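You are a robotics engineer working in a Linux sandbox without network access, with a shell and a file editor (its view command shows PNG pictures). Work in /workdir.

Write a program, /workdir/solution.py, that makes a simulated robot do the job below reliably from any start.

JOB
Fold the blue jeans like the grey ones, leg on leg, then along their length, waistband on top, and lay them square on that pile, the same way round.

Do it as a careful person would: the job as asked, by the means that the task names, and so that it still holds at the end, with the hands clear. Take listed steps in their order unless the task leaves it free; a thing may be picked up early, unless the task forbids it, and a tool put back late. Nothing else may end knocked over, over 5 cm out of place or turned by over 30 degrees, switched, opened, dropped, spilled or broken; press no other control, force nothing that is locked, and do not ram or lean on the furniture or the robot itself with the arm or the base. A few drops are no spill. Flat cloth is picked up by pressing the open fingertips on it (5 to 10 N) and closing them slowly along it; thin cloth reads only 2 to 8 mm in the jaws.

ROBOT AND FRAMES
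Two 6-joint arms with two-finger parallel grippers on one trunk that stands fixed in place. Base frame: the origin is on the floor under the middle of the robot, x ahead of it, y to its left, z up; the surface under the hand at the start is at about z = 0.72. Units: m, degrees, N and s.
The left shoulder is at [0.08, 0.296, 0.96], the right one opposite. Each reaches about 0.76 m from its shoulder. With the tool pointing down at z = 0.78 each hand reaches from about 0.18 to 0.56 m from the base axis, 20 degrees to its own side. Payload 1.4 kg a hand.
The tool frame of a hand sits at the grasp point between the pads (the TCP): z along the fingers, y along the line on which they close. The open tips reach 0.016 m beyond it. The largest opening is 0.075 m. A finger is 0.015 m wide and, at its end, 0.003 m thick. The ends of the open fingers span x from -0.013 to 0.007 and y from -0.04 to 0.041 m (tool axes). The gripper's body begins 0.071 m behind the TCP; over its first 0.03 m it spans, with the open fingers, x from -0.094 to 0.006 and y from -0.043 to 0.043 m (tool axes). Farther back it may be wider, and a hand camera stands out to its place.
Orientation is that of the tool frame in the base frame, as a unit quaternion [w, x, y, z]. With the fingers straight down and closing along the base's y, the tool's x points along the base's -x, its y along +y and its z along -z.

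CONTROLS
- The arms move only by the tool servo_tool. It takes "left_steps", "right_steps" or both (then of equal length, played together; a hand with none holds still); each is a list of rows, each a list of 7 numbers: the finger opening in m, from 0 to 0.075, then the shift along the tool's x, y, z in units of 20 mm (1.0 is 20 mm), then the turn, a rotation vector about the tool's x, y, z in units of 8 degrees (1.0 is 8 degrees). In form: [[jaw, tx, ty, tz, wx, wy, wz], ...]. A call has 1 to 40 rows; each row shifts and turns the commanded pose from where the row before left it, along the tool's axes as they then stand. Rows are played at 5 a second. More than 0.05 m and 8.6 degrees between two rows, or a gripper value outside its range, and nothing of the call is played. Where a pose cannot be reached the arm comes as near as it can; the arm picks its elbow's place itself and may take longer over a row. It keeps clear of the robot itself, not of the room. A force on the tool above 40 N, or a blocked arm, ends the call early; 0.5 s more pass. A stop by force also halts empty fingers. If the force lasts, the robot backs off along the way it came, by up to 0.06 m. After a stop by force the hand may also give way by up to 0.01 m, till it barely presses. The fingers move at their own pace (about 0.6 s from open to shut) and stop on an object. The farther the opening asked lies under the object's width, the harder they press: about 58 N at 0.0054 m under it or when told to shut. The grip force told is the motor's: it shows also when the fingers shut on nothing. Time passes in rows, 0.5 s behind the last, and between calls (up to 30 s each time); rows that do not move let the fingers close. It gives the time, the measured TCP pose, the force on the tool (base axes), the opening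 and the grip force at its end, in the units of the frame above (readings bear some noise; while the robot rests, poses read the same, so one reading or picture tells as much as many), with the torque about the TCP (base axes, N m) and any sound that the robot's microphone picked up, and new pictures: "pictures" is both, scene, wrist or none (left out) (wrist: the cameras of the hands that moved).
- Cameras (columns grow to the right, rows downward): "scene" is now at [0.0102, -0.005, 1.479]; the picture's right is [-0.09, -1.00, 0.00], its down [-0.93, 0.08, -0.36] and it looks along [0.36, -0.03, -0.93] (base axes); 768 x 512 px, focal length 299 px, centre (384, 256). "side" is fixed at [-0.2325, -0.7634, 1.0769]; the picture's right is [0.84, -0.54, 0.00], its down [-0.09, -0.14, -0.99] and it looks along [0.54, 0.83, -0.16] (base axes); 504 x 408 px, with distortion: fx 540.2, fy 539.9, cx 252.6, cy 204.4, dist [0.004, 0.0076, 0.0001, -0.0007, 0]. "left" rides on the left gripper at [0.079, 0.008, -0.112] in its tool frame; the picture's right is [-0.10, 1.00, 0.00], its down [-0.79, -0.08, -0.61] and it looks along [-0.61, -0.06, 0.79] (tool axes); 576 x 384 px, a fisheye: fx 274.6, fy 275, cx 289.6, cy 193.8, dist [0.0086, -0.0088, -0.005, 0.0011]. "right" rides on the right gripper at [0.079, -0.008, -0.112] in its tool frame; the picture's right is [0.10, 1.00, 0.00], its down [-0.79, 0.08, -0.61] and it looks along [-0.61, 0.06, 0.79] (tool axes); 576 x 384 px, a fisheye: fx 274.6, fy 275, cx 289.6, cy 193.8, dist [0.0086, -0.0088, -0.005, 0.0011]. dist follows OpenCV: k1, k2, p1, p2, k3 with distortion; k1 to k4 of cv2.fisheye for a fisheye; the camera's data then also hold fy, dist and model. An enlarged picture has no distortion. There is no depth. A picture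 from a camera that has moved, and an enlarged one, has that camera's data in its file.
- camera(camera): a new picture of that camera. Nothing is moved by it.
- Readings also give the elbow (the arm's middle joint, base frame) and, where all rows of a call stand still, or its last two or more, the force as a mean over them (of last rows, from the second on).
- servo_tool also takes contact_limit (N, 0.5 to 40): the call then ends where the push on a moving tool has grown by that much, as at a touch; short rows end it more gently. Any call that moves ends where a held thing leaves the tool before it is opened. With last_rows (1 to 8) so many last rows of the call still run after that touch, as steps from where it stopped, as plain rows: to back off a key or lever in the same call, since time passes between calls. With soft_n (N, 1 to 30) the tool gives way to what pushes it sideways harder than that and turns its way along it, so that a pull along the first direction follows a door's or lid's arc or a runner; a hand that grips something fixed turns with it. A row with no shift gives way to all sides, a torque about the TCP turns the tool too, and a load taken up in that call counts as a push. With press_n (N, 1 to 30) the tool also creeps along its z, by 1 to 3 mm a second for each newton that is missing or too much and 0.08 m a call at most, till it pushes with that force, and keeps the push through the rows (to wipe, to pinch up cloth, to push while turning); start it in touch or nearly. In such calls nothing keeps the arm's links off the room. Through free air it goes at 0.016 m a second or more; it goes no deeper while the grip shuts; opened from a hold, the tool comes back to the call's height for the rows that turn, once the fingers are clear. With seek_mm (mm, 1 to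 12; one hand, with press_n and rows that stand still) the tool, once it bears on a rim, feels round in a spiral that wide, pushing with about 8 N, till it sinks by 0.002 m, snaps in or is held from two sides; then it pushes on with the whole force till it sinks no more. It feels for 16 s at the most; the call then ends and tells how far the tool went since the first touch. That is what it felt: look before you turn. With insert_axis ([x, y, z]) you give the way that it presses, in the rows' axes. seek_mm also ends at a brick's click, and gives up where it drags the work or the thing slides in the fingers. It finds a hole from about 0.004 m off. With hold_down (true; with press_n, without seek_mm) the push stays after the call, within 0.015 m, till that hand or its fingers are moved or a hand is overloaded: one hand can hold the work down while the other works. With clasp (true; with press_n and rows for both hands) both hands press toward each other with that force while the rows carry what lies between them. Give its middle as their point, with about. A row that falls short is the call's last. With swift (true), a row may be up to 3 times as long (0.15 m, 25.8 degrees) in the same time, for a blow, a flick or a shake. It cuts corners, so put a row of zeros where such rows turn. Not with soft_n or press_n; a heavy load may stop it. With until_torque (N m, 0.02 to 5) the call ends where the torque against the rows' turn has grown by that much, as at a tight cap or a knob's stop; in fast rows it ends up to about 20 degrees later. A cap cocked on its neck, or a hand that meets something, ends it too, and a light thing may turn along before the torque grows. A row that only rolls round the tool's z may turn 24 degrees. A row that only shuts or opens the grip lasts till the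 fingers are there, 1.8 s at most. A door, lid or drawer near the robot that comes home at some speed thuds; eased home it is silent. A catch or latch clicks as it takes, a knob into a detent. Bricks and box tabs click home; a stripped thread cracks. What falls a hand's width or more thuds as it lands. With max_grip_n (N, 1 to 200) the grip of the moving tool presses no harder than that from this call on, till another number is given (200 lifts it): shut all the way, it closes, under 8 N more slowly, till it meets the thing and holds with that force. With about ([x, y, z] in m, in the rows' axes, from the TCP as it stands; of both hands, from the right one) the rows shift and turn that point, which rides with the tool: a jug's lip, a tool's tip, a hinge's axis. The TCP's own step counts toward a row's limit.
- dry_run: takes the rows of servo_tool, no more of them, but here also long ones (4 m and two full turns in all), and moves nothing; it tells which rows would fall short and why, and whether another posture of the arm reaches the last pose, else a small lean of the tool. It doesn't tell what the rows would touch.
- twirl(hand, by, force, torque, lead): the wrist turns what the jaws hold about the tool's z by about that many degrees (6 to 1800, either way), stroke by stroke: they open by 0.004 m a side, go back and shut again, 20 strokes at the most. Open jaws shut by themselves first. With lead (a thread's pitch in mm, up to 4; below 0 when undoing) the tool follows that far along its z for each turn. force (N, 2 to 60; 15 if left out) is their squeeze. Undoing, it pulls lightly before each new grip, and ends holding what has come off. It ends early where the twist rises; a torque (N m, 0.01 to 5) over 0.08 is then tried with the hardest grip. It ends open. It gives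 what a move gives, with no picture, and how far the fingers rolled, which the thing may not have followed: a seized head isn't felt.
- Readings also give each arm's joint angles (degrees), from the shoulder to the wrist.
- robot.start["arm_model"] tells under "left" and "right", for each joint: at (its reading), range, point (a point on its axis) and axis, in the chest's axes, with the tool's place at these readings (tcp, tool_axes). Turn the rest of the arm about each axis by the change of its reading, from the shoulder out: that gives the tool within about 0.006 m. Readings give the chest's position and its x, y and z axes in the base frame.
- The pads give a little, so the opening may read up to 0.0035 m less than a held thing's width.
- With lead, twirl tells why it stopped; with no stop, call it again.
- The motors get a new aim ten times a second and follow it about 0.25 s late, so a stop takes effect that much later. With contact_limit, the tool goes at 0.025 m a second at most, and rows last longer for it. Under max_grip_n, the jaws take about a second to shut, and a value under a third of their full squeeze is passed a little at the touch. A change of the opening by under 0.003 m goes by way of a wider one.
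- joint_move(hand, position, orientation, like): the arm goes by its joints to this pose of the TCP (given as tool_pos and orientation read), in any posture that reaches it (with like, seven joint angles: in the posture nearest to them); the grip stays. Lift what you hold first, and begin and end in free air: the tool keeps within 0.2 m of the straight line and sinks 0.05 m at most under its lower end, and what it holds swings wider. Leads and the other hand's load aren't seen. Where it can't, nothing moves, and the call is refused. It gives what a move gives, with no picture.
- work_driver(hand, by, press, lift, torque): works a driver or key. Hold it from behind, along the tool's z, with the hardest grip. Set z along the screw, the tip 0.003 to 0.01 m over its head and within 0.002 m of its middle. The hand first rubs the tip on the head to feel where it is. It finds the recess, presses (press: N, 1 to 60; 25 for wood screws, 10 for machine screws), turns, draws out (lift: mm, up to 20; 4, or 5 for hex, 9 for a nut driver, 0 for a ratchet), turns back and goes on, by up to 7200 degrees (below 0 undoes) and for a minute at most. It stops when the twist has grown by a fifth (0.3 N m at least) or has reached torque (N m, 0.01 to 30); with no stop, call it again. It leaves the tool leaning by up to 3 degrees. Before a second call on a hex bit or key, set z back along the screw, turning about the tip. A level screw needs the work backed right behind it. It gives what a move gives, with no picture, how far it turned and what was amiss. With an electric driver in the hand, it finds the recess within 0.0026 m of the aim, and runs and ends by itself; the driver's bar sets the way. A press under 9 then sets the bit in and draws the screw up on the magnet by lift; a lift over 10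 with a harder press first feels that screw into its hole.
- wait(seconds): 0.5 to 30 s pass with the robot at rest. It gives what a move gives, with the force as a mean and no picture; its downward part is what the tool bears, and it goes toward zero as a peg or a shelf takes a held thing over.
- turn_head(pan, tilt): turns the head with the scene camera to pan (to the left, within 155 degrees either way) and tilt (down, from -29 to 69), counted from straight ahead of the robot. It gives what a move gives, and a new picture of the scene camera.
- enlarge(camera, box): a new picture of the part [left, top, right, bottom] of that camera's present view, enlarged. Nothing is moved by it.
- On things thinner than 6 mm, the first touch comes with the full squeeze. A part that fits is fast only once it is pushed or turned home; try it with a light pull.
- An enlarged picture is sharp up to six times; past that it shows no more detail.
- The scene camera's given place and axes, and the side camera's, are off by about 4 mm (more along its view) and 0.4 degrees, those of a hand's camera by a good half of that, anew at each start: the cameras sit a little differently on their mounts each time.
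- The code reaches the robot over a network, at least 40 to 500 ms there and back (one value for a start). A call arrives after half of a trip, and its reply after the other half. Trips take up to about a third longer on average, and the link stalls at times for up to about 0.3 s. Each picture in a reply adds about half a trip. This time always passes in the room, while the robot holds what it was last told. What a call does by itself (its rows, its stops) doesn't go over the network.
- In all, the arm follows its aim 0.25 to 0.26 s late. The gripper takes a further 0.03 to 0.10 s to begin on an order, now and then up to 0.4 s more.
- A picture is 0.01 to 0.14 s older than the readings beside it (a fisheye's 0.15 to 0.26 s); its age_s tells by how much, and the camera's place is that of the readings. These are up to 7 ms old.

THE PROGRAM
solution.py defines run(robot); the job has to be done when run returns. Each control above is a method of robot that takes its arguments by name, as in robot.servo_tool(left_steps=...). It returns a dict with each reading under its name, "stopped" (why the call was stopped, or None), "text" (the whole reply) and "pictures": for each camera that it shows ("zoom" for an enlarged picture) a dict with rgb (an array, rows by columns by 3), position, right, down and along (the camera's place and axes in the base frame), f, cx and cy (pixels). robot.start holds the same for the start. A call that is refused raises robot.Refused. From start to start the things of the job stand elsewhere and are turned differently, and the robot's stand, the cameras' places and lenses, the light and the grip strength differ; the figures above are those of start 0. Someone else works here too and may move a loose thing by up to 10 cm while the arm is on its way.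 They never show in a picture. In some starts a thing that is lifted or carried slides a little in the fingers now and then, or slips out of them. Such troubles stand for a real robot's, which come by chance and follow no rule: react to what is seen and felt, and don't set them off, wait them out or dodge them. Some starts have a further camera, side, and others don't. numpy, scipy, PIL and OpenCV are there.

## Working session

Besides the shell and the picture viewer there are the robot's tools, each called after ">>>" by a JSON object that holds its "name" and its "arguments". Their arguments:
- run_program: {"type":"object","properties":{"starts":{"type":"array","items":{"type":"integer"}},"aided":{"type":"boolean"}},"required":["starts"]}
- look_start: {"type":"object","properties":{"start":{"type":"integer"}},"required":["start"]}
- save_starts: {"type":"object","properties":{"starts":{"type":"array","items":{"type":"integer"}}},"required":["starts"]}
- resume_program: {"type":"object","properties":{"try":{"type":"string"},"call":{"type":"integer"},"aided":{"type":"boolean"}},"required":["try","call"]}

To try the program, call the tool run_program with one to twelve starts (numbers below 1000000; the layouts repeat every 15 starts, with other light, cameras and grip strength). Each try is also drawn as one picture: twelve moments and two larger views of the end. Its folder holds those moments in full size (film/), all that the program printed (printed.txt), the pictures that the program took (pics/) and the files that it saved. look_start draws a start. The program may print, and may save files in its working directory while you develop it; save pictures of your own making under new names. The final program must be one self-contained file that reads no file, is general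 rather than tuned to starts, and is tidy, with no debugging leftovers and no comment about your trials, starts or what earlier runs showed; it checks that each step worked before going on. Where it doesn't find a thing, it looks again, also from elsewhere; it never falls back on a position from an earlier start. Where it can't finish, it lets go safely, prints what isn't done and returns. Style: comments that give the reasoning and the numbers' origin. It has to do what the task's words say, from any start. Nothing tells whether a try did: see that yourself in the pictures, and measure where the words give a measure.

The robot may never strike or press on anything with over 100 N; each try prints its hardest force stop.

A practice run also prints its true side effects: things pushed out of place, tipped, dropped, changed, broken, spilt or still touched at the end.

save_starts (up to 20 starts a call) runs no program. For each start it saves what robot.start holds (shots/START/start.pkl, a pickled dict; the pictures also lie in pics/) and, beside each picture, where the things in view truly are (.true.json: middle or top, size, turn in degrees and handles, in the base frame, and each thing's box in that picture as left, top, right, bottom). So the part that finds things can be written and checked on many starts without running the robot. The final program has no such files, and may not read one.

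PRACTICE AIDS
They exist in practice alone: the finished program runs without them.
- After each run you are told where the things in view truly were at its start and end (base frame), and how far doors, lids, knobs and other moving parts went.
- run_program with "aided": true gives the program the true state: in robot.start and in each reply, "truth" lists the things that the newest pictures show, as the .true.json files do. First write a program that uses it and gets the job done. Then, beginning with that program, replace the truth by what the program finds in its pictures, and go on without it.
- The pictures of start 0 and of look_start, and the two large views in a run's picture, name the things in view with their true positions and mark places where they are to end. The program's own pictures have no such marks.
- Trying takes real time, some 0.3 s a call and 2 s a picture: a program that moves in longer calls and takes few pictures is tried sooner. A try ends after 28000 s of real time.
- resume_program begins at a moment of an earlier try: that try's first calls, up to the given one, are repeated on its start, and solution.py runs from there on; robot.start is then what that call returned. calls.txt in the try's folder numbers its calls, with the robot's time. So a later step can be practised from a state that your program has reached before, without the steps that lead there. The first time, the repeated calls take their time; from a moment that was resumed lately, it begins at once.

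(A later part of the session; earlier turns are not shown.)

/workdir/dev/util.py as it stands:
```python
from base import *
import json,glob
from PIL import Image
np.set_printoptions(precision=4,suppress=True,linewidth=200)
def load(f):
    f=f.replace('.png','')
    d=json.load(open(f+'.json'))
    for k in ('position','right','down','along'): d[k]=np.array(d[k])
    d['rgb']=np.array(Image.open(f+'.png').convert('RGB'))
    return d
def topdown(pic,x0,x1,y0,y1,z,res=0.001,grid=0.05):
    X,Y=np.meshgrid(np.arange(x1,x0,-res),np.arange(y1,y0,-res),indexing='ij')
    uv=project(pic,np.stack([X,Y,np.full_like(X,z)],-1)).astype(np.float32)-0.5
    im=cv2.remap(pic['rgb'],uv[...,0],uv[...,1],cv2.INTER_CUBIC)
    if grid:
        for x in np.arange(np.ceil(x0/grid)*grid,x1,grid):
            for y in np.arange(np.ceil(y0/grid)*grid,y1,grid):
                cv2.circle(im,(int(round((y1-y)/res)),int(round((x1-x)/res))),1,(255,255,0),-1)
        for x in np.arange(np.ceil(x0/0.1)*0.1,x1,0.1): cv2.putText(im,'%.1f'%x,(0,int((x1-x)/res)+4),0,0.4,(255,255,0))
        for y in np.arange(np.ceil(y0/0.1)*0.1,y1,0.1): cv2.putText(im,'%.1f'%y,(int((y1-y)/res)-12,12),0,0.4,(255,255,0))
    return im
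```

```bash
cd /workdir/dev && cat see.py
```

```text
RES = 0.002
GX, GY = np.meshgrid(np.arange(0.10, 0.90, RES), np.arange(-1.0, 0.8, RES), indexing="ij")
def disc(r): return cv2.getStructuringElement(cv2.MORPH_ELLIPSE, (2 * int(round(r / RES)) + 1,) * 2)
def opened(m, r): return cv2.morphologyEx(m.astype(np.uint8), cv2.MORPH_OPEN, disc(r)) > 0
def grown(m, r): return cv2.dilate(m.astype(np.uint8), disc(r)) > 0
def largest(m):
    n, lab, st, _ = cv2.connectedComponentsWithStats(m.astype(np.uint8), connectivity=4)
    return lab == 1 + np.argmax(st[1:, 4]) if n > 1 else np.zeros_like(m)
def heading(deg): return P(np.cos(np.radians(deg)), np.sin(np.radians(deg)), 0)
def up(z): return P(0, 0, z)

class View:
    def __init__(self, pic, z=TABLE + 0.008):
        self.pic, self.z = pic, z
        pts = np.stack([GX, GY, np.full_like(GX, z)], -1)
        self.b = sample(pic, blueness(pic["rgb"]), pts)
        self.wood = np.median(self.b[self.b < -0.45])
        core = largest(opened(self.b > self.wood + 0.87, 0.006))
        self.level = np.median(self.b[core])
        self.blue = largest(opened(grown(core, 0.008) & (self.b > (self.wood + self.level) / 2), 0.002))

class Shape:
    def __init__(self, mask, head):
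        self.head = head
        self.S, self.T = heading(head), heading(head + 90)
        p = np.stack([GX[mask], GY[mask], 0 * GX[mask]], -1)
        self.s, self.t = p @ self.S, p @ self.T
        self.s0, self.s1 = np.percentile(self.s, [0.15, 99.85])
        self.length = self.s1 - self.s0
        self.area = len(p) * RES ** 2
    def at(self, s, t, z=0.0): return s * self.S + t * self.T + up(TABLE + z)
    def across(self, s, w=0.005):
        t = self.t[np.abs(self.s - s) < w]
        return np.percentile(t, [0.5, 99.5])
    def along(self, t, w=0.008):
        s = self.s[np.abs(self.t - t) < w]
        return np.percentile(s, [0.2, 99.8])

def flat_shape(mask):
    p = np.stack([GX[mask], GY[mask]], -1)
    w, v = np.linalg.eigh(np.cov(p.T)); a = v[:, 1] * -np.sign(v[1, 1])
    sh = Shape(mask, np.degrees(np.arctan2(a[1], a[0])))
    for _ in range(2):
        ss = sh.s0 + sh.length * np.linspace(0.04, 0.96, 20)
        k = np.polyfit(ss, [sh.across(s).mean() for s in ss], 1)
        sh = Shape(mask, sh.head + np.degrees(k[0]))
    sh.mid = np.median([sh.across(s).mean() for s in sh.s0 + sh.length * np.linspace(0.04, 0.96, 20)])
    return sh

def strip_shape(mask, head, lo=0.33, hi=0.95):
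    sh = Shape(mask, head)
    for _ in range(2):
        ss = sh.s0 + sh.length * np.linspace(lo, hi, 16)
        k = np.polyfit(ss, [sh.across(s)[0] for s in ss], 1)
        sh = Shape(mask, sh.head + np.degrees(k[0]))
    return sh

def find_pile(pic, blue, wood, height=0.054):
    top = TABLE + height
    pts = np.stack([GX, GY, np.full_like(GX, top)], -1)
    f = cv2.GaussianBlur(pic["rgb"].astype(np.float32), (0, 0), 0.7) + 3
    b = sample(pic, np.log(f[..., 2] / f[..., 0]), pts)
    green = sample(pic, np.log(f[..., 1] ** 2 / f[..., 0] / f[..., 2]), pts)
    isw = b < wood + 0.3
    grey = (b > wood + 0.4) & (green < np.median(green[isw]) + 0.12)
    cam = np.asarray(pic["position"]); k = (top - cam[2]) / (TABLE - cam[2])
    n, lab, st, _ = cv2.connectedComponentsWithStats(opened(grey, 0.008).astype(np.uint8), connectivity=4)
    best = None
    for i in range(1, n):
        m = lab == i
        if not 0.025 < st[i, 4] * RES ** 2 < 0.09 or np.median(b[m]) > wood + 0.87: continue
        ring = grown(m, 0.014) & ~grown(m, 0.004)
        score = isw[ring].mean()
        if score > 0.5 and (best is None or score > best[0]): best = score, m
    if best is None: return None
    m = best[1]
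    # top face: the points whose foot also falls within the silhouette
    u = ((cam[0] + (GX - cam[0]) * k - GX[0, 0]) / RES).astype(np.float32); v = ((cam[1] + (GY - cam[1]) * k - GY[0, 0]) / RES).astype(np.float32)
    face = m & (cv2.remap(m.astype(np.uint8), v, u, cv2.INTER_NEAREST) > 0)
    return m, face, b
```

```bash
cd /workdir/dev && cat job.py; echo ------; cat exp18.py; echo ------; cat exp20.py
```

```text
BASE = {h: P(0.06, 0.3 * SIDE[h], 0) for h in HANDS}
HELD = 0.0022
V = {}
class Again(Exception): pass
def turned(R, axis, deg): return Rot.from_rotvec(np.asarray(axis, float) * np.radians(deg)).as_matrix() @ R
def tilt(R, lean, toward): return turned(R, heading(toward - 90), lean)
def bearing(v): return np.degrees(np.arctan2(v[1], v[0]))

def reach(g, h, tip, R, toward=None, most=44, elbow=55):
    """R leaned as little as needed for the arm to reach tip; and whether it does"""
    if toward is None: toward = bearing(tip - BASE[h])
    if abs(tip[1]) < 0.5 and tip[2] < 0.85: R = tilt(R, np.clip((tip[0] - (0.28 if abs(R[1, 1]) > 0.8 else 0.255)) / 0.002, -25, 0), 0)
    for lean in np.arange(0, most + 1, 2.0):
        Rl = tilt(R, lean, toward)
        if g.hand[h].arm.ik(tip, Rl, None, elbow)[2] < 1: return Rl, True
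    return Rl, False
def pose(g, h, tip, R, **k): return tip, reach(g, h, tip, R, **k)[0]

def look(g, zoom=True, tag=''):
    g.park()
    r = g.robot.camera(camera='scene'); pic = r['pictures']['scene']
    g.scene = pic
    v = View(pic)
    for t in r.get('truth', []):
        if 'blue' in t['name']: log('TRUE', tag, t['centre'], str(t.get('corners')), t.get('top_z'), t.get('size'), t.get('turn'))
    if zoom:
        g.zoom(GX[v.blue].min() - 0.05, GX[v.blue].max() + 0.05, GY[v.blue].min() - 0.05, GY[v.blue].max() + 0.05)
    return v

class Grip:
    """hold: where the inner fingertip starts; end: the way to the outer finger; edges: (point, way out, tolerance).
    With a roll it is a scoop (the inner finger stays), without one a pleat (both fingers move)."""
    def __init__(self, hold, end, axes, edges, jaw, roll=0, force=4.5, squeeze=None, least=0.002):
        self.hold, self.end, self.axes, self.edges, self.jaw, self.roll, self.force = hold, end, axes, edges, jaw, roll, force
        self.squeeze = force if squeeze is None else squeeze; self.least = least
        self.shift = np.zeros(3); self.offset = np.zeros(3); self.trim = 0.0
    def centre(self, a=0):
        """between the fingertips when the jaws are shut by the share a"""
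        r = np.radians(self.roll); left = 1 - a if self.roll else 1
        return self.hold + self.jaw / 2 * left * (self.end * np.cos(r) + up(np.sin(r)))
    @property
    def R(self):
        return turned(self.axes(self.centre() + self.shift), np.cross(up(1), self.end), self.roll + self.trim)

def settle(g, grips):
    todo = dict(grips)
    for k in range(4):
        R = {h: q.R for h, q in todo.items()}; at = {h: q.centre() + q.shift for h, q in todo.items()}
        for h, q in todo.items(): g.hand[h].jaw = q.jaw
        g.go(**{h: (at[h] + up(0.04), R[h]) for h in todo}, tag='', step=0.035 if k == 0 else 0.014)
        paths = {h: [(at[h] + up(z), R[h]) for z in (0.025, 0.014, 0.006, 0, 0, 0, 0)] for h in todo}
        r = g.play(paths, None, {h: [up(-f * q.force) for f in (0, 0, 0, 0, 0.6, 1, 1)] for h, q in todo.items()}, pictures='wrist')
        if r['stopped']:
            for q in todo.values(): q.shift += up(0.003)
            continue
        for h, q in list(todo.items()):
            seen = g.tip(h)[0] - q.centre()
            errors = [edge_ahead(r['pictures'][h], point + seen, way, 0.006, 0.05) for point, way, _ in q.edges]
            torque = float(np.dot(r[h + '_ft_torque'], np.cross(q.end, up(1))))
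            trim = 12 * max(0, 0.1 - torque) if q.roll else -V['K'] * torque
            log('  settle', h[0], errors, 'F', r[h + '_force'], 'tq %.2f trim %.1f' % (torque, q.trim), 'err', ((seen - q.shift) * 1000).round(0), 'lean %.0f' % np.degrees(np.arccos(-g.tip(h)[1][2, 2])))
            q.trim = np.clip(q.trim + trim, -7, 7)
            fix = sum(e * way for e, (_, way, _) in zip(errors, q.edges))
            q.offset = (seen + fix) * P(1, 1, 0)
            if all(abs(e) < tol for e, (_, _, tol) in zip(errors, q.edges)) and (k or abs(trim) < 1.5) or k == 3:
                del todo[h]; q.last = turned(R[h], np.cross(up(1), q.end), trim / 2)
            else: q.shift += 0.8 * fix * min(1, 0.035 / (np.linalg.norm(fix) + 1e-6))
        if not todo: break

def shut(g, grips, speed=0.006):
    n = int(np.ceil(max(q.jaw for q in grips.values()) / speed))
    u = np.r_[np.arange(1, n + 1) / n, 1, 1]
    paths = {h: [(q.centre(a) + q.shift + up(0.0003 * (k % 2)), q.last) for k, a in enumerate(u)] for h, q in grips.items()}
    g.play(paths, {h: list(q.jaw * (1 - u)) for h, q in grips.items()}, {h: [up(-q.squeeze)] * len(u) for h, q in grips.items()}, pictures='wrist')
    for h, q in grips.items(): q.held = paths[h][-1][0]

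def pinch(g, grips):
    g.unpark(list(grips))
    todo = dict(grips)
    for attempt in range(4):
        settle(g, todo); shut(g, todo)
        w = [g.last[h + '_gripper_width'] for h in todo]; F = [g.last[h + '_force'][2] for h in todo]
        for h in todo: g.hand[h].jaw = 0
        g.go(**{h: (q.held + up(0.02), q.last) for h, q in todo.items()}, step=0.008, rest=1, tag='')
        log('  w', list(todo), w, F, [g.last[h + '_gripper_width'] for h in todo], [g.last[h + '_grip_force'] for h in todo])
        todo = {h: q for h, q in todo.items() if g.last[h + '_gripper_width'] < q.least}
        if not todo: return
        log('  MISS', list(todo))
        g.still(list(todo), [0.02, 0.04], tag='')
        for h, q in todo.items():
            q.force += 1
            if not q.roll: q.squeeze += 1
    raise Again('no grip')

def let_go(g):
    g.still(HANDS, [0.05] * 4, tag='')
    g.go(**{h: (P(*g.hand[h].aim[0][:2], max(g.hand[h].aim[0][2], 0.86)), g.hand[h].aim[1]) for h in HANDS}, tag='')

def release(g, goals, ahead, gap, nudge, rise=0.003):
    """open a little and push ahead, which rolls the turned-back edge out"""
    n = max(1, int(np.ceil(nudge / 0.012)))
    steps = [(0.0005, 0), (0.001, 0), (0.0015, 0)] + [(nudge * (i + 1) / n, rise * (i + 1) / n) for i in range(n)] + [(nudge + 0.004, z) for z in (0.015, 0.04, 0.07)]
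    paths = {h: [(p + ahead * a + up(z), R) for a, z in steps] for h, (p, R) in goals.items()}
    g.play(paths, {h: [gap / 2] + [gap] * (len(steps) - 2) + [max(gap, 0.05)] for h in goals}, pictures='wrist')

def fold_legs(g, sh):
    edge = lambda s: sh.across(sh.s0 + s)[1] - sh.mid
    spot = lambda s, t, z=0.003: sh.at(sh.s0 + s, sh.mid + t, z)
    yaw = sh.head + 90; jaw = V['jaw']
    grips = {}; S = {}; T = {}
    for h, sign, gap in (('left', -1, V['sl']), ('right', 1, V['sr'])):
        t = edge(0.02 if sign < 0 else sh.length - 0.025) - 0.025
        end = sh.along(sh.mid + t)[int(sign > 0)] - sh.s0
        s = end - sign * gap
        y = yaw + (np.degrees(np.arctan2(edge(s + 0.02) - edge(s - 0.02), 0.04)) if sign < 0 else 0)
        out = heading(y - sign * 90); e = edge(s - 0.01 * (sign > 0))
        edges = [(spot(s, e), heading(y), 0.004), (spot(end, t), sign * sh.S, 0.008)]
        grips[h] = Grip(spot(s, e) - heading(y) * V['inset'] - out * jaw / 2, out, lambda p, h=h, y=y: reach(g, h, p, tool_axes(y, 20, y), y, 24)[0],
                        edges, jaw, force=5, least=V['least'])
        S[h], T[h] = s - sign * jaw / 2, e - V['inset']
    pinch(g, grips)
    log('  off', grips['left'].offset, grips['right'].offset)
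    J = lambda h, t, z, pull: spot(S[h] - SIDE[h] * pull, t, z) + grips[h].offset
    land = {'left': T['left'] - V['dl'], 'right': T['right'] - V['dr']}
    end = {h: reach(g, h, J(h, -land[h] - V['adv'], 0.01, 0), tool_axes(y, V['lm'], -90 * SIDE[h]), 0)[0] for h, y in (('left', yaw - V['YL']), ('right', yaw + V['YR']))}
    R0 = {h: g.hand[h].aim[1] for h in HANDS}
    Rm = lambda h, u: blend((0, R0[h]), (0, end[h]), min(1, u * 1.3))[1]
    pl, pr = V['pl'], V['pr']
    L = [(J('left', T['left'] - 0.02, 0.05, 0.01), Rm('left', 0))]; R = [(J('right', T['right'] - 0.022, 0.06, pr), Rm('right', 0))]
    ts = [(0.7, 0.115), (0.36, 0.135), (0.0, 0.125), (-0.35, 0.105), (-0.65, 0.075), (-0.9, 0.045)]
    for k, (th, (t, z)) in enumerate(zip([45, 70, 92, 110, 130, 152], ts)):
        c, s = np.cos(np.radians(th)), np.sin(np.radians(th)); u = (k + 1) / 6
        rl = T['left'] - 0.012 - (V['dl'] - 0.012) * u
        L.append((J('left', rl * c, 0.003 + 0.95 * rl * s, pl), Rm('left', u)))
        R.append((J('right', t * (T['right'] * 0.87 if t > 0 else land['right']), z * V['hr'], pr), Rm('right', u)))
    shot = lambda: g.zoom(0.15, 0.65, sh.at(sh.s1, 0)[1] - 0.1, sh.at(sh.s0, 0)[1] + 0.1)
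    g.go(left=L + [(J('left', -land['left'], V['z'], pl), end['left'])], right=R + [(J('right', -land['right'], V['z'], pr), end['right'])], tag='down', step=0.025, rest=1, opts=dict(pictures='wrist'))
    shot()
    g.go(**{h: (J(h, -land[h], V['z'], V['pull']), end[h]) for h in HANDS}, tag='tight', step=0.008, rest=1)
    goal = {h: (J(h, -land[h] - V['adv'], V['z'], V['pull']), end[h]) for h in HANDS}
    g.go(**goal, tag='adv', step=0.008, rest=1, opts=dict(pictures='both'))
    shot()
    goal = {h: (J(h, -land[h] - V['adv'], 0.012, 0), end[h]) for h in HANDS}
    g.go(**goal, tag='', step=0.008)
    release(g, goal, -sh.T, 0.04, 0)

def spread(g, spots, way):
    roll = V['sroll']; n = 6; along = way * np.cos(np.radians(roll)) + up(np.sin(np.radians(roll)))
    R = {h: reach(g, h, p + way * 0.03, tool_axes(bearing(-way) - 90 * SIDE[h], roll, bearing(way)), -90 * SIDE[h])[0] for h, p in spots.items()}
    g.go(**{h: (p + up(0.045), R[h]) for h, p in spots.items()}, jaw=0.005, tag='')
    gaps = [0.005] * 5 + list(np.linspace(0.005, 0.075, n + 1)[1:]) + [0.075] * 4
    lift = [0.025, 0.012, 0.004, 0, 0] + [0] * (n + 1) + [0.008, 0.025, 0.045]
    paths = {h: [(p + along * gap / 2 + up(z), R[h]) for gap, z in zip(gaps, lift)] for h, p in spots.items()}
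    push = [0, 0, 0, 0.5] + [1] * (n + 2) + [0] * 3
    g.play(paths, {h: gaps for h in spots}, {h: [up(-f * V['sforce']) for f in push] for h in spots}, pictures='wrist')

def end_grip(g, h, sh, t, sign, depth, jaw, roll):
    end = sh.S * sign; yaw = sh.head + 90
    edge = sh.at(sh.along(t)[int(sign > 0)], t, 0.003)
    return Grip(edge - end * depth, end, lambda p: reach(g, h, p, tool_axes(yaw), yaw)[0], [(edge, end, 0.005)], jaw, roll, 4, V['sq'])

def swing(g, h, start, goal, yaw, hover):
    d = goal - start; r = np.linalg.norm(d[:2]) / 2; ahead = bearing(d)
    way = []
    for a, z in [(0.1, 0.3), (0.4, 0.65), (0.8, 0.88), (1.2, 0.85), (1.55, 0.62), (1.8, 0.35), (2.0, 0.0)]:
        p = start + d * a / 2 + up(max(z * r, hover) if a > 1 else z * r)
        way.append(pose(g, h, p, tilt(tool_axes(yaw), 15 * (1 - a), ahead)))
    return way

def fold_hems(g, sh, length):
    q = end_grip(g, 'right', sh, sh.across(sh.s1 - 0.03).mean(), 1, V['dh'], 0.055, V['rh'])
    pinch(g, {'right': q})
    travel = 2 * (sh.length - V['dh'] + 0.018 - length)
    goal = q.held - sh.S * travel + up(V['zh'])
    way = swing(g, 'right', q.held, goal, sh.head + 90, 0)
    g.go(right=way, step=0.025, tag='hems', rest=1, opts=dict(pictures='wrist'))
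    release(g, {'right': way[-1]}, -sh.S, V['oh'], V['nh'])

def fold_waist(g, sh):
    t = sh.across(sh.s0 + 0.025).mean(); yaw = sh.head + 90
    q = end_grip(g, 'left', sh, t, -1, V['dw'], 0.06, V['rw'])
    pinch(g, {'left': q})
    back = V['dw'] - V['over']
    travel = sh.along(t + V['tw'] - 0.02)[1] - sh.along(t)[0] - V['dw'] - back
    start = q.held; goal = start + sh.S * travel + up(0.022) + sh.T * V['tw']
    drag = next((d for d in np.arange(0, 0.2, 0.02) if reach(g, 'left', goal - sh.S * (d - V['nw']), tool_axes(yaw), most=30, elbow=50)[1]), 0.2)
    log('  drag', drag)
    if drag:
        start = start - sh.S * drag; goal = goal - sh.S * drag
        g.go(left=pose(g, 'left', start + up(0.02), tool_axes(yaw)), step=0.015, tag='drag', rest=1, opts=dict(pictures='scene'))
    way = swing(g, 'left', start, goal, yaw, 0.02)
    r = g.go(left=way, step=0.025, tag='waist', rest=2, opts=dict(pictures='wrist'))
    spot = g.tip('left')[0] * P(1, 1, 0) + up(TABLE + 0.012) + sh.S * back - sh.T * 0.04
    e = edge_ahead(r['pictures']['left'], spot, sh.S, 0.008, 0.05)
    log('  land edge %.3f' % e)
    goal = pose(g, 'left', goal + sh.S * np.clip(e, -0.03, 0.03) * V['gw'], tilt(tool_axes(yaw), -15, sh.head))
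    g.go(left=goal, step=0.012, tag='down', rest=1, opts=dict(pictures='wrist'))
    release(g, {'left': goal}, sh.S, V['ow'], V['nw'])

def carry(g, sh, pile):
    c, ph, length = pile
    t0, t1 = np.percentile(sh.t, [0.5, 99.5]); t = (t0 + t1) / 2 - V['tc']; yaw = sh.head + 90
    depth = V['dc']
    q = end_grip(g, 'right', sh, t, 1, depth, 0.075, V['rc'])
    pinch(g, {'right': q})
    p0 = q.held; size = sh.along(t)[1] - sh.s0; hang = size - depth
    way = [pose(g, 'right', p0 - sh.S * a * hang + up(z), tool_axes(yaw)) for a, z in [(0.05, 0.04), (0.28, 0.6 * hang), (0.65, hang), (0.75, hang + 0.11)]]
    g.go(right=way, step=0.025, tag='lift', opts=dict(pictures='scene'))
    D = heading(ph); top = 0.054
    final = c + D * (size / 2 - depth) - heading(ph + 90) * V['tc'] + up(TABLE + top)
    way = [pose(g, 'right', final - D * a * hang + up(z * hang + 0.012), tool_axes(ph + 90), elbow=42) for a, z in [(1.0, 1.2), (0.97, 0.97), (0.68, 0.85), (0.4, 0.62), (0.17, 0.33), (0, 0)]]
    g.go(right=way[0], step=0.025, turn=5, tag='over', rest=5, opts=dict(pictures='both'))
    g.go(right=way[1:], step=0.02, tag='laid', rest=1, opts=dict(pictures='both'))
    g.zoom(c[0] - 0.2, c[0] + 0.2, c[1] - 0.2, c[1] + 0.2, 0.78)
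    p, R = way[-1]
    g.play({'right': [(p + D * a + up(z), R) for a, z in [(0.005, 0), (0.012, 0), (0.02, 0), (0.028, 0.002), (0.032, 0.01), (0.034, 0.035), (0.034, 0.07), (0.034, 0.10)]]}, {'right': [0.015, 0.03, 0.045, 0.06, 0.075, 0.075, 0.075, 0.075]})

def pile_of(v):
    m, face, b = find_pile(v.pic, v.blue, v.wood)
    c, wh, a = cv2.minAreaRect(np.stack([GX[face], GY[face]], -1).astype(np.float32))
    if wh[0] < wh[1]: a += 90
    return P(c[0], c[1], 0), (a + 90) % 180 - 90, max(wh) + 0.02
------
KEY={299.4:0,389.9:1,339.0:3,286.1:4,315.2:5,391.1:6,321.4:7,393.7:8,315.8:9,352.1:10,369.4:11,383.8:12,311.7:13,368.5:14}
def run(robot):
    import warnings; warnings.simplefilter('ignore')
    g=Rig(robot)
    k=KEY.get(round(robot.start['pictures']['scene']['f'],1),2)
    V.update(K=12,sl=0.085,jl=0.055,inset=0.010,insr=0.010,dr0=0.028,rr=6,slack=0.01,dl=0.04,dr=0.035,z=0.012,YL=45,YR=45,lm=20,
             strokes=[(0.26,0.05,0.54,0.10),(0.26,0.095,0.58,0.125)],sroll=12,sforce=3,
             dh=0.035,zh=0.012,oh=0.03,nh=0.03,rh=12,sq=2.5,dw=0.035,rw=13,over=0.02,tw=0,gw=1,ow=0.04,nw=0.02,tc=0.005,dc=0.055,rc=20)
    V.update({0:{},1:dict(rr=0),2:dict(rc=25),3:dict(rr=0,rc=15),4:dict(dw=0.045),5:dict(rw=17),7:dict(rr=0,dw=0.045,rw=17),8:dict(rr=0),9:dict(rc=25,dc=0.045),11:dict(insr=0.013),13:dict(dc=0.045),14:dict(insr=0.013,rc=15)}.get(k,{}))
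    robot.turn_head(pan=-5,tilt=60)
    v=look(g,False,'flat'); sh=flat_shape(v.blue); pile=pile_of(v); log('pile',*pile)
    try:
        log('legs'); fold_legs(g,sh)
        v=look(g,tag='legs'); sh=strip_shape(v.blue,sh.head)
        log('hems',round(sh.length,3),round(sh.area,4),round(sh.head,1),[np.ptp(sh.across(sh.s0+s)) for s in (0.03,0.1,0.2,0.3,0.45,0.68)]); fold_hems(g,sh,0.54)
        v=look(g,tag='hems'); sh=strip_shape(v.blue,sh.head,0.42)
        log('waist',round(sh.length,3),round(sh.area,4),round(sh.head,1)); fold_waist(g,sh)
        v=look(g,tag='waist'); sh=strip_shape(v.blue,sh.head,0.15,0.85)
        log('carry',round(sh.length,3),round(sh.area,4),round(np.ptp(sh.t),3),round(sh.head,1)); carry(g,sh,pile)
    except Again as e: log('GAVE UP',e); let_go(g)
    look(g,tag='end')
------
KEY={299.4:0,389.9:1,339.0:3,286.1:4,315.2:5,391.1:6,321.4:7,393.7:8,315.8:9,352.1:10,369.4:11,383.8:12,311.7:13,368.5:14}
def run(robot):
    import warnings; warnings.simplefilter('ignore')
    g=Rig(robot)
    k=KEY.get(round(robot.start['pictures']['scene']['f'],1),2)
    V.update(K=12,sl=0.08,sr=0.036,jaw=0.05,inset=0.010,least=0.0028,dl=0.06,dr=0.05,adv=0.02,z=0.015,YL=45,YR=45,lm=20,pl=0.005,pr=-0.025,pull=0.013,hr=1)
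    V.update({0:{},1:dict(pr=-0.04),10:dict(pr=-0.012),3:dict(z=0.025),4:dict(YL=70,YR=80,lm=30),5:dict(YL=0,YR=0,lm=0),7:dict(pr=-0.04,pull=0.02),8:dict(),9:dict(jaw=0.04,sr=0.03),11:dict(sl=0.065),13:dict(hr=0.8),14:dict(pr=-0.055,z=0.02)}.get(k,{}))
    robot.turn_head(pan=-5,tilt=60)
    v=look(g,False,'flat'); sh=flat_shape(v.blue)
    try:
        log('legs'); fold_legs(g,sh)
    except Again as e: log('GAVE UP',e); let_go(g)
    look(g,tag='end')
```

```bash
cd /workdir/dev && cat fake.py grid.py seq.py two.py wr.py mk.sh resume.py; ls /workdir/runs | tail -30; ls /workdir/runs/026_*/ | head -40
```

```text
"""Kinematic stand-in for the robot: catches crashes and unreachable poses before a real try."""
import sys,pickle,glob,importlib.util
from util import *
class Fake:
    class Refused(Exception): pass
    def __init__(s,k,M):
        s.start=pickle.load(open(f'/workdir/shots/{k}/start.pkl','rb')); s.r=dict(s.start); s.M=M; s.t=0; s.n=0
        g=glob.glob(f'/workdir/runs/013_start{k}/pics/00[1-9]_scene.png')
        s.pic=load(g[0])
    def out(s):
        s.n+=1; s.r=dict(s.r); s.r.update(time=s.t,stopped=None,text='',pictures=dict(s.start['pictures'],scene=s.pic,zoom=s.pic)); return s.r
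    def servo_tool(s,left_steps=None,right_steps=None,**kw):
        s.r=dict(s.r)
        for h,rows in (('left',left_steps),('right',right_steps)):
            if rows is None: continue
            assert 1<=len(rows)<=40
            p=np.array(s.r[h+'_tool_pos']); R=rot_of(s.r[h+'_orientation'])
            for r in rows:
                assert 0<=r[0]<=0.075 and np.linalg.norm(r[1:4])<=2.5 and np.linalg.norm(r[4:])*8<=8.6,r
                p=p+R@np.array(r[1:4])*0.02; R=R@Rot.from_rotvec(np.radians(np.array(r[4:])*8)).as_matrix()
            q=Rot.from_matrix(R).as_quat(); s.r[h+'_tool_pos']=list(p); s.r[h+'_orientation']=[q[3],*q[:3]]; s.r[h+'_gripper_width']=max(r[0],0.005); s.r[h+'_grip_force']=50; n=len(rows)
        s.t+=0.2*n+0.7
        return s.out()
    def camera(s,**k): return s.out()
    turn_head=enlarge=wait=dry_run=camera
if __name__=='__main__':
    sp=importlib.util.spec_from_file_location('sol','/workdir/solution.py'); M=importlib.util.module_from_spec(sp); sp.loader.exec_module(M); real=M.edge_ahead; M.edge_ahead=lambda *a,**k: real(*a,**k)*0+0.001
    for k in sys.argv[1:]:
        f=Fake(int(k),M); M.run(f); print('start',k,'time',round(f.t),'calls',f.n)
# grid.py run idx cols res [halfx] : the idx-th zoom of each start, top-down, centred on the blue
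from util import *
import sys,re,os
R=sys.argv[1]; idx=int(sys.argv[2]); cols=int(sys.argv[3]); res=float(sys.argv[4]); hx=float(sys.argv[5]) if len(sys.argv)>5 else 0.15; hy=float(sys.argv[6]) if len(sys.argv)>6 else 0.39
z=float(sys.argv[7]) if len(sys.argv)>7 else 0.73
ds=sorted(glob.glob(f'/workdir/runs/{R}_*'),key=lambda d:int(re.findall(r'start(\d+)',d)[0]))
ims=[]
for d in ds:
    fs=sorted(glob.glob(d+'/pics/*zoom.png'))
    if not -len(fs)<=idx<len(fs): continue
    p=load(fs[idx]); b=blueness(p['rgb']); w=np.median(b[b<-0.45]); v,u=np.nonzero(cv2.erode((b>w+0.87).astype(np.uint8),np.ones((7,7))))
    r=p['along']+np.outer((u-p['cx'])/p['f'],p['right'])+np.outer((v-p['cy'])/p['f'],p['down'])
    q=p['position']+r*((z-p['position'][2])/r[:,2:]); c=np.percentile(q,[0.5,99.5],axis=0).mean(0)
    a=topdown(p,c[0]-hx,c[0]+hx,c[1]-hy,c[1]+hy,z,res,grid=0)[:int(2*hx/res)-1,:int(2*hy/res)-1]
    a=np.clip(a*(125/np.median(a[a>0])),0,255).astype(np.uint8); cv2.putText(a,re.findall(r'start(\d+)',d)[0],(a.shape[1]-75,22),0,0.6,(255,255,255),2); ims.append(np.pad(a,((0,2),(0,2),(0,0))))
while len(ims)%cols: ims.append(ims[0]*0)
Image.fromarray(np.vstack([np.hstack(ims[i:i+cols]) for i in range(0,len(ims),cols)])).save('/workdir/pics/m.png')
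# seq.py run [res] [first] : one row per start, one column per look (top-down crops of the scene pictures' zooms)
from util import *
import sys,re,os
R=sys.argv[1]; res=float(sys.argv[2]) if len(sys.argv)>2 else 0.003; first=int(sys.argv[3]) if len(sys.argv)>3 else 1
ds=sorted(glob.glob(f'/workdir/runs/{R}_*'),key=lambda d:int(re.findall(r'start(\d+)',d)[0])); print([os.path.basename(d) for d in ds])
rows=[]
for d in ds:
    ims=[]
    for f in sorted(glob.glob(d+'/pics/*zoom.png'))[first:]:
        p=load(f); b=blueness(p['rgb']); w=np.median(b[b<-0.45]); v,u=np.nonzero(cv2.erode((b>w+0.87).astype(np.uint8),np.ones((7,7))))
        if len(u)==0: u=v=np.array([300])
        r=p['along']+np.outer((u-p['cx'])/p['f'],p['right'])+np.outer((v-p['cy'])/p['f'],p['down'])
        q=p['position']+r*((0.73-p['position'][2])/r[:,2:])
        lo,hi=np.percentile(q,[0.5,99.5],axis=0); c=(lo+hi)/2; hy=(hi[1]-lo[1])/2+0.04
        a=topdown(p,c[0]-0.2,c[0]+0.2,c[1]-hy,c[1]+hy,0.73,res,grid=0)[:int(0.4/res)-1]
        ims.append(np.clip(a*(125/np.median(a[a>0])) ,0,255).astype(np.uint8)); ims.append(np.full((a.shape[0],3,3),255,np.uint8))
    if ims: rows.append(np.hstack(ims))
W=max(r.shape[1] for r in rows)
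Image.fromarray(np.vstack([np.pad(r,((0,3),(0,W-r.shape[1]),(0,0))) for r in rows])).save('/workdir/pics/m.png')
# two.py run res i j [..] : zooms i, j side by side, one row per start, same window (from the last one)
from util import *
import sys,re
R=sys.argv[1]; res=float(sys.argv[2]); idx=[int(a) for a in sys.argv[3:]]
ds=sorted(glob.glob(f'/workdir/runs/{R}_*'),key=lambda d:int(re.findall(r'start(\d+)',d)[0])); rows=[]; z=0.73; hx,hy=0.125,0.385
for d in ds:
    fs=sorted(glob.glob(d+'/pics/*zoom.png'))
    p=load(fs[idx[-1]]); b=blueness(p['rgb']); w=np.median(b[b<-0.45]); v,u=np.nonzero(cv2.erode((b>w+0.87).astype(np.uint8),np.ones((7,7))))
    r=p['along']+np.outer((u-p['cx'])/p['f'],p['right'])+np.outer((v-p['cy'])/p['f'],p['down'])
    q=p['position']+r*((z-p['position'][2])/r[:,2:]); c=np.percentile(q,[0.5,99.5],axis=0).mean(0); ims=[]
    for i in idx:
        a=topdown(load(fs[min(i,len(fs)-1)]),c[0]-hx,c[0]+hx,c[1]-hy,c[1]+hy,z,res,grid=0)[:int(2*hx/res)-1,:int(2*hy/res)-1]
        a=np.clip(a*(125/np.median(a[a>0])),0,255).astype(np.uint8); cv2.putText(a,re.findall(r'start(\d+)',d)[0],(a.shape[1]//2+40,18),0,0.6,(255,255,255),2); ims.append(np.pad(a,((0,2),(0,2),(0,0))))
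    rows.append(np.hstack(ims))
if len(idx)<=2:
    if len(rows)%2: rows.append(rows[0]*0)
    rows=[np.hstack(rows[i:i+2]) for i in range(0,len(rows),2)]
Image.fromarray(np.vstack(rows)).save('/workdir/pics/m.png')
# wr.py cols run start:stage:hand:idx ... : crops of wrist pictures; stage = number of zooms before it
import sys,glob,os
from PIL import Image,ImageDraw
cols=int(sys.argv[1]); R=sys.argv[2]; ims=[]
for a in sys.argv[3:]:
    s,st,h,ix=a.split(':'); fs=sorted(glob.glob(f'/workdir/runs/{R}_start{s}/pics/*.png')); n=0; L=[]
    for f in fs:
        if f.endswith('zoom.png'): n+=1
        elif n==int(st) and f.endswith({'l':'left.png','r':'right.png'}[h]) and '/000_' not in f: L.append(f)
    for i in ix.split(','):
        im=Image.open(L[int(i)]).convert('RGB').crop((110,20,470,280)).point(lambda v:min(255,int(v*1.35))); ImageDraw.Draw(im).text((4,4),f'{s} st{st} {i}',fill='yellow'); ims.append(im)
W=Image.new('RGB',(360*cols,260*((len(ims)+cols-1)//cols)))
for k,i in enumerate(ims): W.paste(i,(k%cols*360,k//cols*260))
W.save('/workdir/pics/m.png')
#!/bin/bash
cd /workdir/dev; cat base.py rig.py see.py job.py $1 > ../solution.py; python3 -m py_compile ../solution.py

START0={'stopped': None, 'time': 0.0, 'left_tool_pos': [0.3442, 0.2774, 0.9312], 'left_orientation': [0.002, 0.003, 1.0, 0.002], 'left_force': [-0.4, 1.2, 0.4], 'left_ft_torque': [0.0, -0.01, -0.01], 'left_gripper_width': 0.0751, 'left_grip_force': 0.0, 'left_joint angles': [4.1, 13.1, 0.0, 100.9, 65.7, 90.2, 3.8], 'left_elbow': [0.1385, 0.2939, 1.217], 'right_tool_pos': [0.2694, -0.0283, 0.9323], 'right_orientation': [0.001, -0.009, 1.0, -0.002], 'right_force': [0.7, -0.8, 0.8], 'right_ft_torque': [-0.03, 0.03, -0.02], 'right_gripper_width': 0.075, 'right_grip_force': 0.1, 'right_joint angles': [47.1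, 22.7, 0.0, 88.1, 69.3, 90.2, 46.1], 'right_elbow': [0.1426, -0.2097, 1.2047], 'chest position': [0.0002, 0.0, 0.9599], 'chest axes': [[1.0, 0.0, 0.0], [0.0, 1.0, 0.0], [0.0, 0.0, 1.0]], 'head pan, tilt': [-15.9, 67.6], 'arm_model': {'left': {'at': [4.11, 13.15, 0.0, 100.93, 65.7, 90.25, 3.79], 'range': [[-148.0, 173.0], [-88.0, 118.0], [0.0, 0.0], [2.0, 175.0], [-88.0, 88.0], [2.0, 178.0], [-118.0, 118.0]], 'point': [[0.06, 0.3, -0.0409], [0.0799, 0.2985, 0.0], [0.0799, 0.2985, 0.0], [0.1398, 0.2942, 0.2571], [0.3874, 0.2764, 0.2119], [0.427, 0.2736, 0.138], [0.3878, 0.2766, 0.1026]], 'axis': [[0.0, 0.0, -1.0], [0.0717, 0.9974, 0.0], [0.0, 0.0, 0.0], [0.0717, 0.9974, 0.0], [0.0717, 0.9974, 0.0], [0.9974, -0.0717, 0.0037], [-0.004, -0.004, 1.0]], 'slides': [False, False, False, False, False, False, False], 'tcp': [0.3443, 0.2773, -0.0286], 'tool_axes': [[-1.0, 0.0057, -0.004], [0.0057, 1.0, 0.004], [0.004, 0.004, -1.0]]}, 'right': {'at': [47.14, 22.72, 0.0, 88.06, 69.27, 90.18, 46.1], 'range': [[-148.0, 173.0], [-88.0, 118.0], [0.0, 0.0], [2.0, 175.0], [-88.0, 88.0], [2.0, 178.0], [-118.0, 118.0]], 'point': [[0.06, -0.3, -0.0409], [0.0736, -0.2853, 0.0], [0.0736, -0.2853, 0.0], [0.1429, -0.2106, 0.2435], [0.3132, -0.027, 0.2127], [0.3401, 0.0018, 0.1386], [0.3133, -0.0272, 0.1034]], 'axis': [[0.0, 0.0, 1.0], [-0.7331, 0.6802, 0.0], [0.0, 0.0, 0.0], [-0.7331, 0.6802, 0.0], [-0.7331, 0.6802, 0.0], [-0.6802, -0.7331, 0.001], [0.0017, -0.0029, -1.0]], 'slides': [False, False, False, False, False, False, False], 'tcp': [0.2695, -0.0284, -0.0277], 'tool_axes': [[-0.9998, -0.0182, -0.0016], [-0.0181, 0.9998, -0.003], [0.0017, -0.0029, -1.0]]}}}
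class Null:
    def __init__(s): s.start=START0
    def servo_tool(s,**k): return dict(START0,stopped=None,text='')
def resumed(robot):
    g=Rig(Null()); g.go(**{h:(P(0.4,0.2*SIDE[h],0.8),tool_axes()) for h in HANDS},tag=''); g.park(); g.robot=robot
    g.last=robot.wait(seconds=0.5); g.report('resume'); return g
024_start3
024_start4
024_start5
024_start7
024_start8
024_start9
025_start0
025_start1
025_start11
025_start13
025_start14
025_start2
025_start3
025_start4
025_start5
025_start7
025_start8
025_start9
026_start0
026_start1
026_start10
026_start11
026_start13
026_start14
026_start3
026_start4
026_start5
026_start7
026_start8
026_start9
/workdir/runs/026_start0/:
calls.txt
film
film.png
log.txt
pics
printed.txt
solution.py

/workdir/runs/026_start1/:
calls.txt
film
film.png
log.txt
pics
printed.txt
solution.py

/workdir/runs/026_start10/:
calls.txt
film
film.png
log.txt
pics
printed.txt
solution.py

/workdir/runs/026_start11/:
calls.txt
film
film.png
log.txt
pics
printed.txt
solution.py

/workdir/runs/026_start13/:
calls.txt
film
film.png
```

View /workdir/start0/pics/000_scene.png

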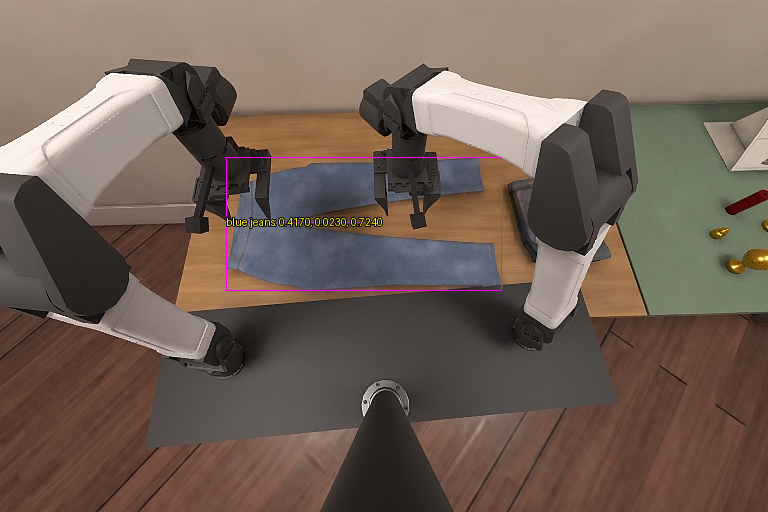

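```bash
cd /workdir/dev && python3 grid.py 026 -1 3 0.0016 && cp ../pics/m.png ../pics/m1.png && python3 seq.py 024 0.003 0; cat ../runs/024_start4/printed.txt | tail -30; cat ../runs/024_start4/log.txt | cut -c1-200
```

```text
['024_start0', '024_start1', '024_start2', '024_start3', '024_start4', '024_start5', '024_start7', '024_start8', '024_start9', '024_start11', '024_start13', '024_start14']
TRUE flat [0.452 0.129 0.724] [[0.336, 0.497, 0.732], [0.229, -0.214, 0.729], [0.634, -0.237, 0.729], [0.612, 0.482, 0.728]] 0.739 None None
pile [ 0.4357 -0.3877  0.    ] -10.008 0.2596
legs
  settle l [0.004 0.005] F [-2.5 -0.7  9.2] tq 0.17 trim 0.0 err [-3. -2.  3.] lean 24
  settle r [0.004  0.0015] F [-2.5 -0.6  7.8] tq 0.10 trim 0.0 err [-4.  1. -3.] lean 26
  settle l [-0.003 -0.001] F [ 3.9  1.5 12.4] tq -0.25 trim -2.0 err [-0.  0.  3.] lean 26
  settle r [-0.002   0.0015] F [ 1.6 -0.8  7.6] tq 0.14 trim 0.0 err [-3.  1. -3.] lean 26
  w ['left', 'right'] [0.0045 0.0018] [7.1 4.9] [0.0044 0.0018] [37.  22.1]
  off [0.0001 0.0031 0.    ] [-0.0017 -0.0021 -0.    ]
down   t=27.0 L [0.351 0.402 0.733] err [-2. -5.  1.] [-1.  0. -0.] F [ 0.6 -1.   3.8] w 0.0041 
down   t=27.0 R [ 0.274 -0.19   0.73 ] err [-6.  2. -2.] [ 0.  1. -0.] F [0.5 2.1 6.4] w 0.0017 
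TRUE legs [0.356 0.145 0.727] [[0.339, 0.503, 0.755], [0.247, -0.21, 0.728], [0.367, -0.218, 0.723], [0.476, 0.492, 0.729]] 0.758 None None
hems 0.724 0.1127 -92.8 [0.1349 0.1619 0.1799 0.1664 0.1443 0.1381]
  settle r [0.0035] F [ 1.4 -1.   7.8] tq 0.18 trim 0.0 err [-6.  0. -4.] lean 12
  w ['right'] [0.0044] [7.1] [0.004] [14.2]
hems   t=62.7 R [0.341 0.151 0.742] err [ 1. -7.  6.] [-1.  0. -0.] F [ 0.  -2.6  6.1] w 0.0048 
TRUE hems [0.359 0.195 0.73 ] [[0.339, 0.503, 0.755], [0.266, -0.015, 0.728], [0.4, -0.023, 0.731], [0.476, 0.492, 0.729]] 0.758 None None
waist 0.532 0.0858 -90.3
  settle l [-0.0075] F [-1.1 -1.   7.1] tq 0.13 trim 0.0 err [-1. -1. -3.] lean 13
  settle l [-0.0045] F [-3.8 -0.7  6.8] tq 0.13 trim 0.0 err [-1. -0. -3.] lean 13
  w ['left'] [0.0049] [5.2] [0.0048] [60.3]
  drag 0.0
waist  t=91.7 L [0.407 0.003 0.764] err [-2.  6. -2.] [1. 1. 0.] F [0.6 0.7 2.6] w 0.0046 
  land edge 0.011
down   t=92.9 L [ 0.41  -0.006  0.75 ] err [0. 8. 4.] [1. 0. 0.] F [-8.3  9.6  3.2] w 0.0047 
TRUE waist [0.359 0.096 0.734] [[0.276, 0.226, 0.734], [0.266, -0.017, 0.728], [0.468, -0.021, 0.739], [0.454, 0.227, 0.728]] 0.772 None None
carry 0.27 0.0508 0.21 -92.3
  settle r [-0.0065] F [ 0.1 -1.3  7.9] tq 0.25 trim 0.0 err [-4. -1. -4.] lean 20
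  settle r [-0.001] F [ 0.6 -1.2  8.9] tq 0.29 trim 0.0 err [-2. -1. -4.] lean 20
  w ['right'] [0.0138] [10.2] [0.0134] [60.1]
lift   t=121.3 R [0.374 0.179 1.017] err [ -2.  -7. -32.] [-4.  2. -0.] F [ 0.4  0.4 -5.4] w 0.0116 
over   t=127.5 R [ 0.292 -0.366  1.039] err [-9.  3. -7.] [ 1.  2. -1.] F [3.7 2.  0.1] w 0.0117 
laid   t=132.6 R [ 0.502 -0.402  0.795] err [-12.   4.   9.] [ 1.  2. -1.] F [-10.    1.9   6.7] w 0.0116 
TRUE end [ 0.416 -0.401  0.788] [[0.296, -0.296, 0.791], [0.278, -0.474, 0.794], [0.514, -0.505, 0.786], [0.553, -0.308, 0.785]] 0.822 None None
```

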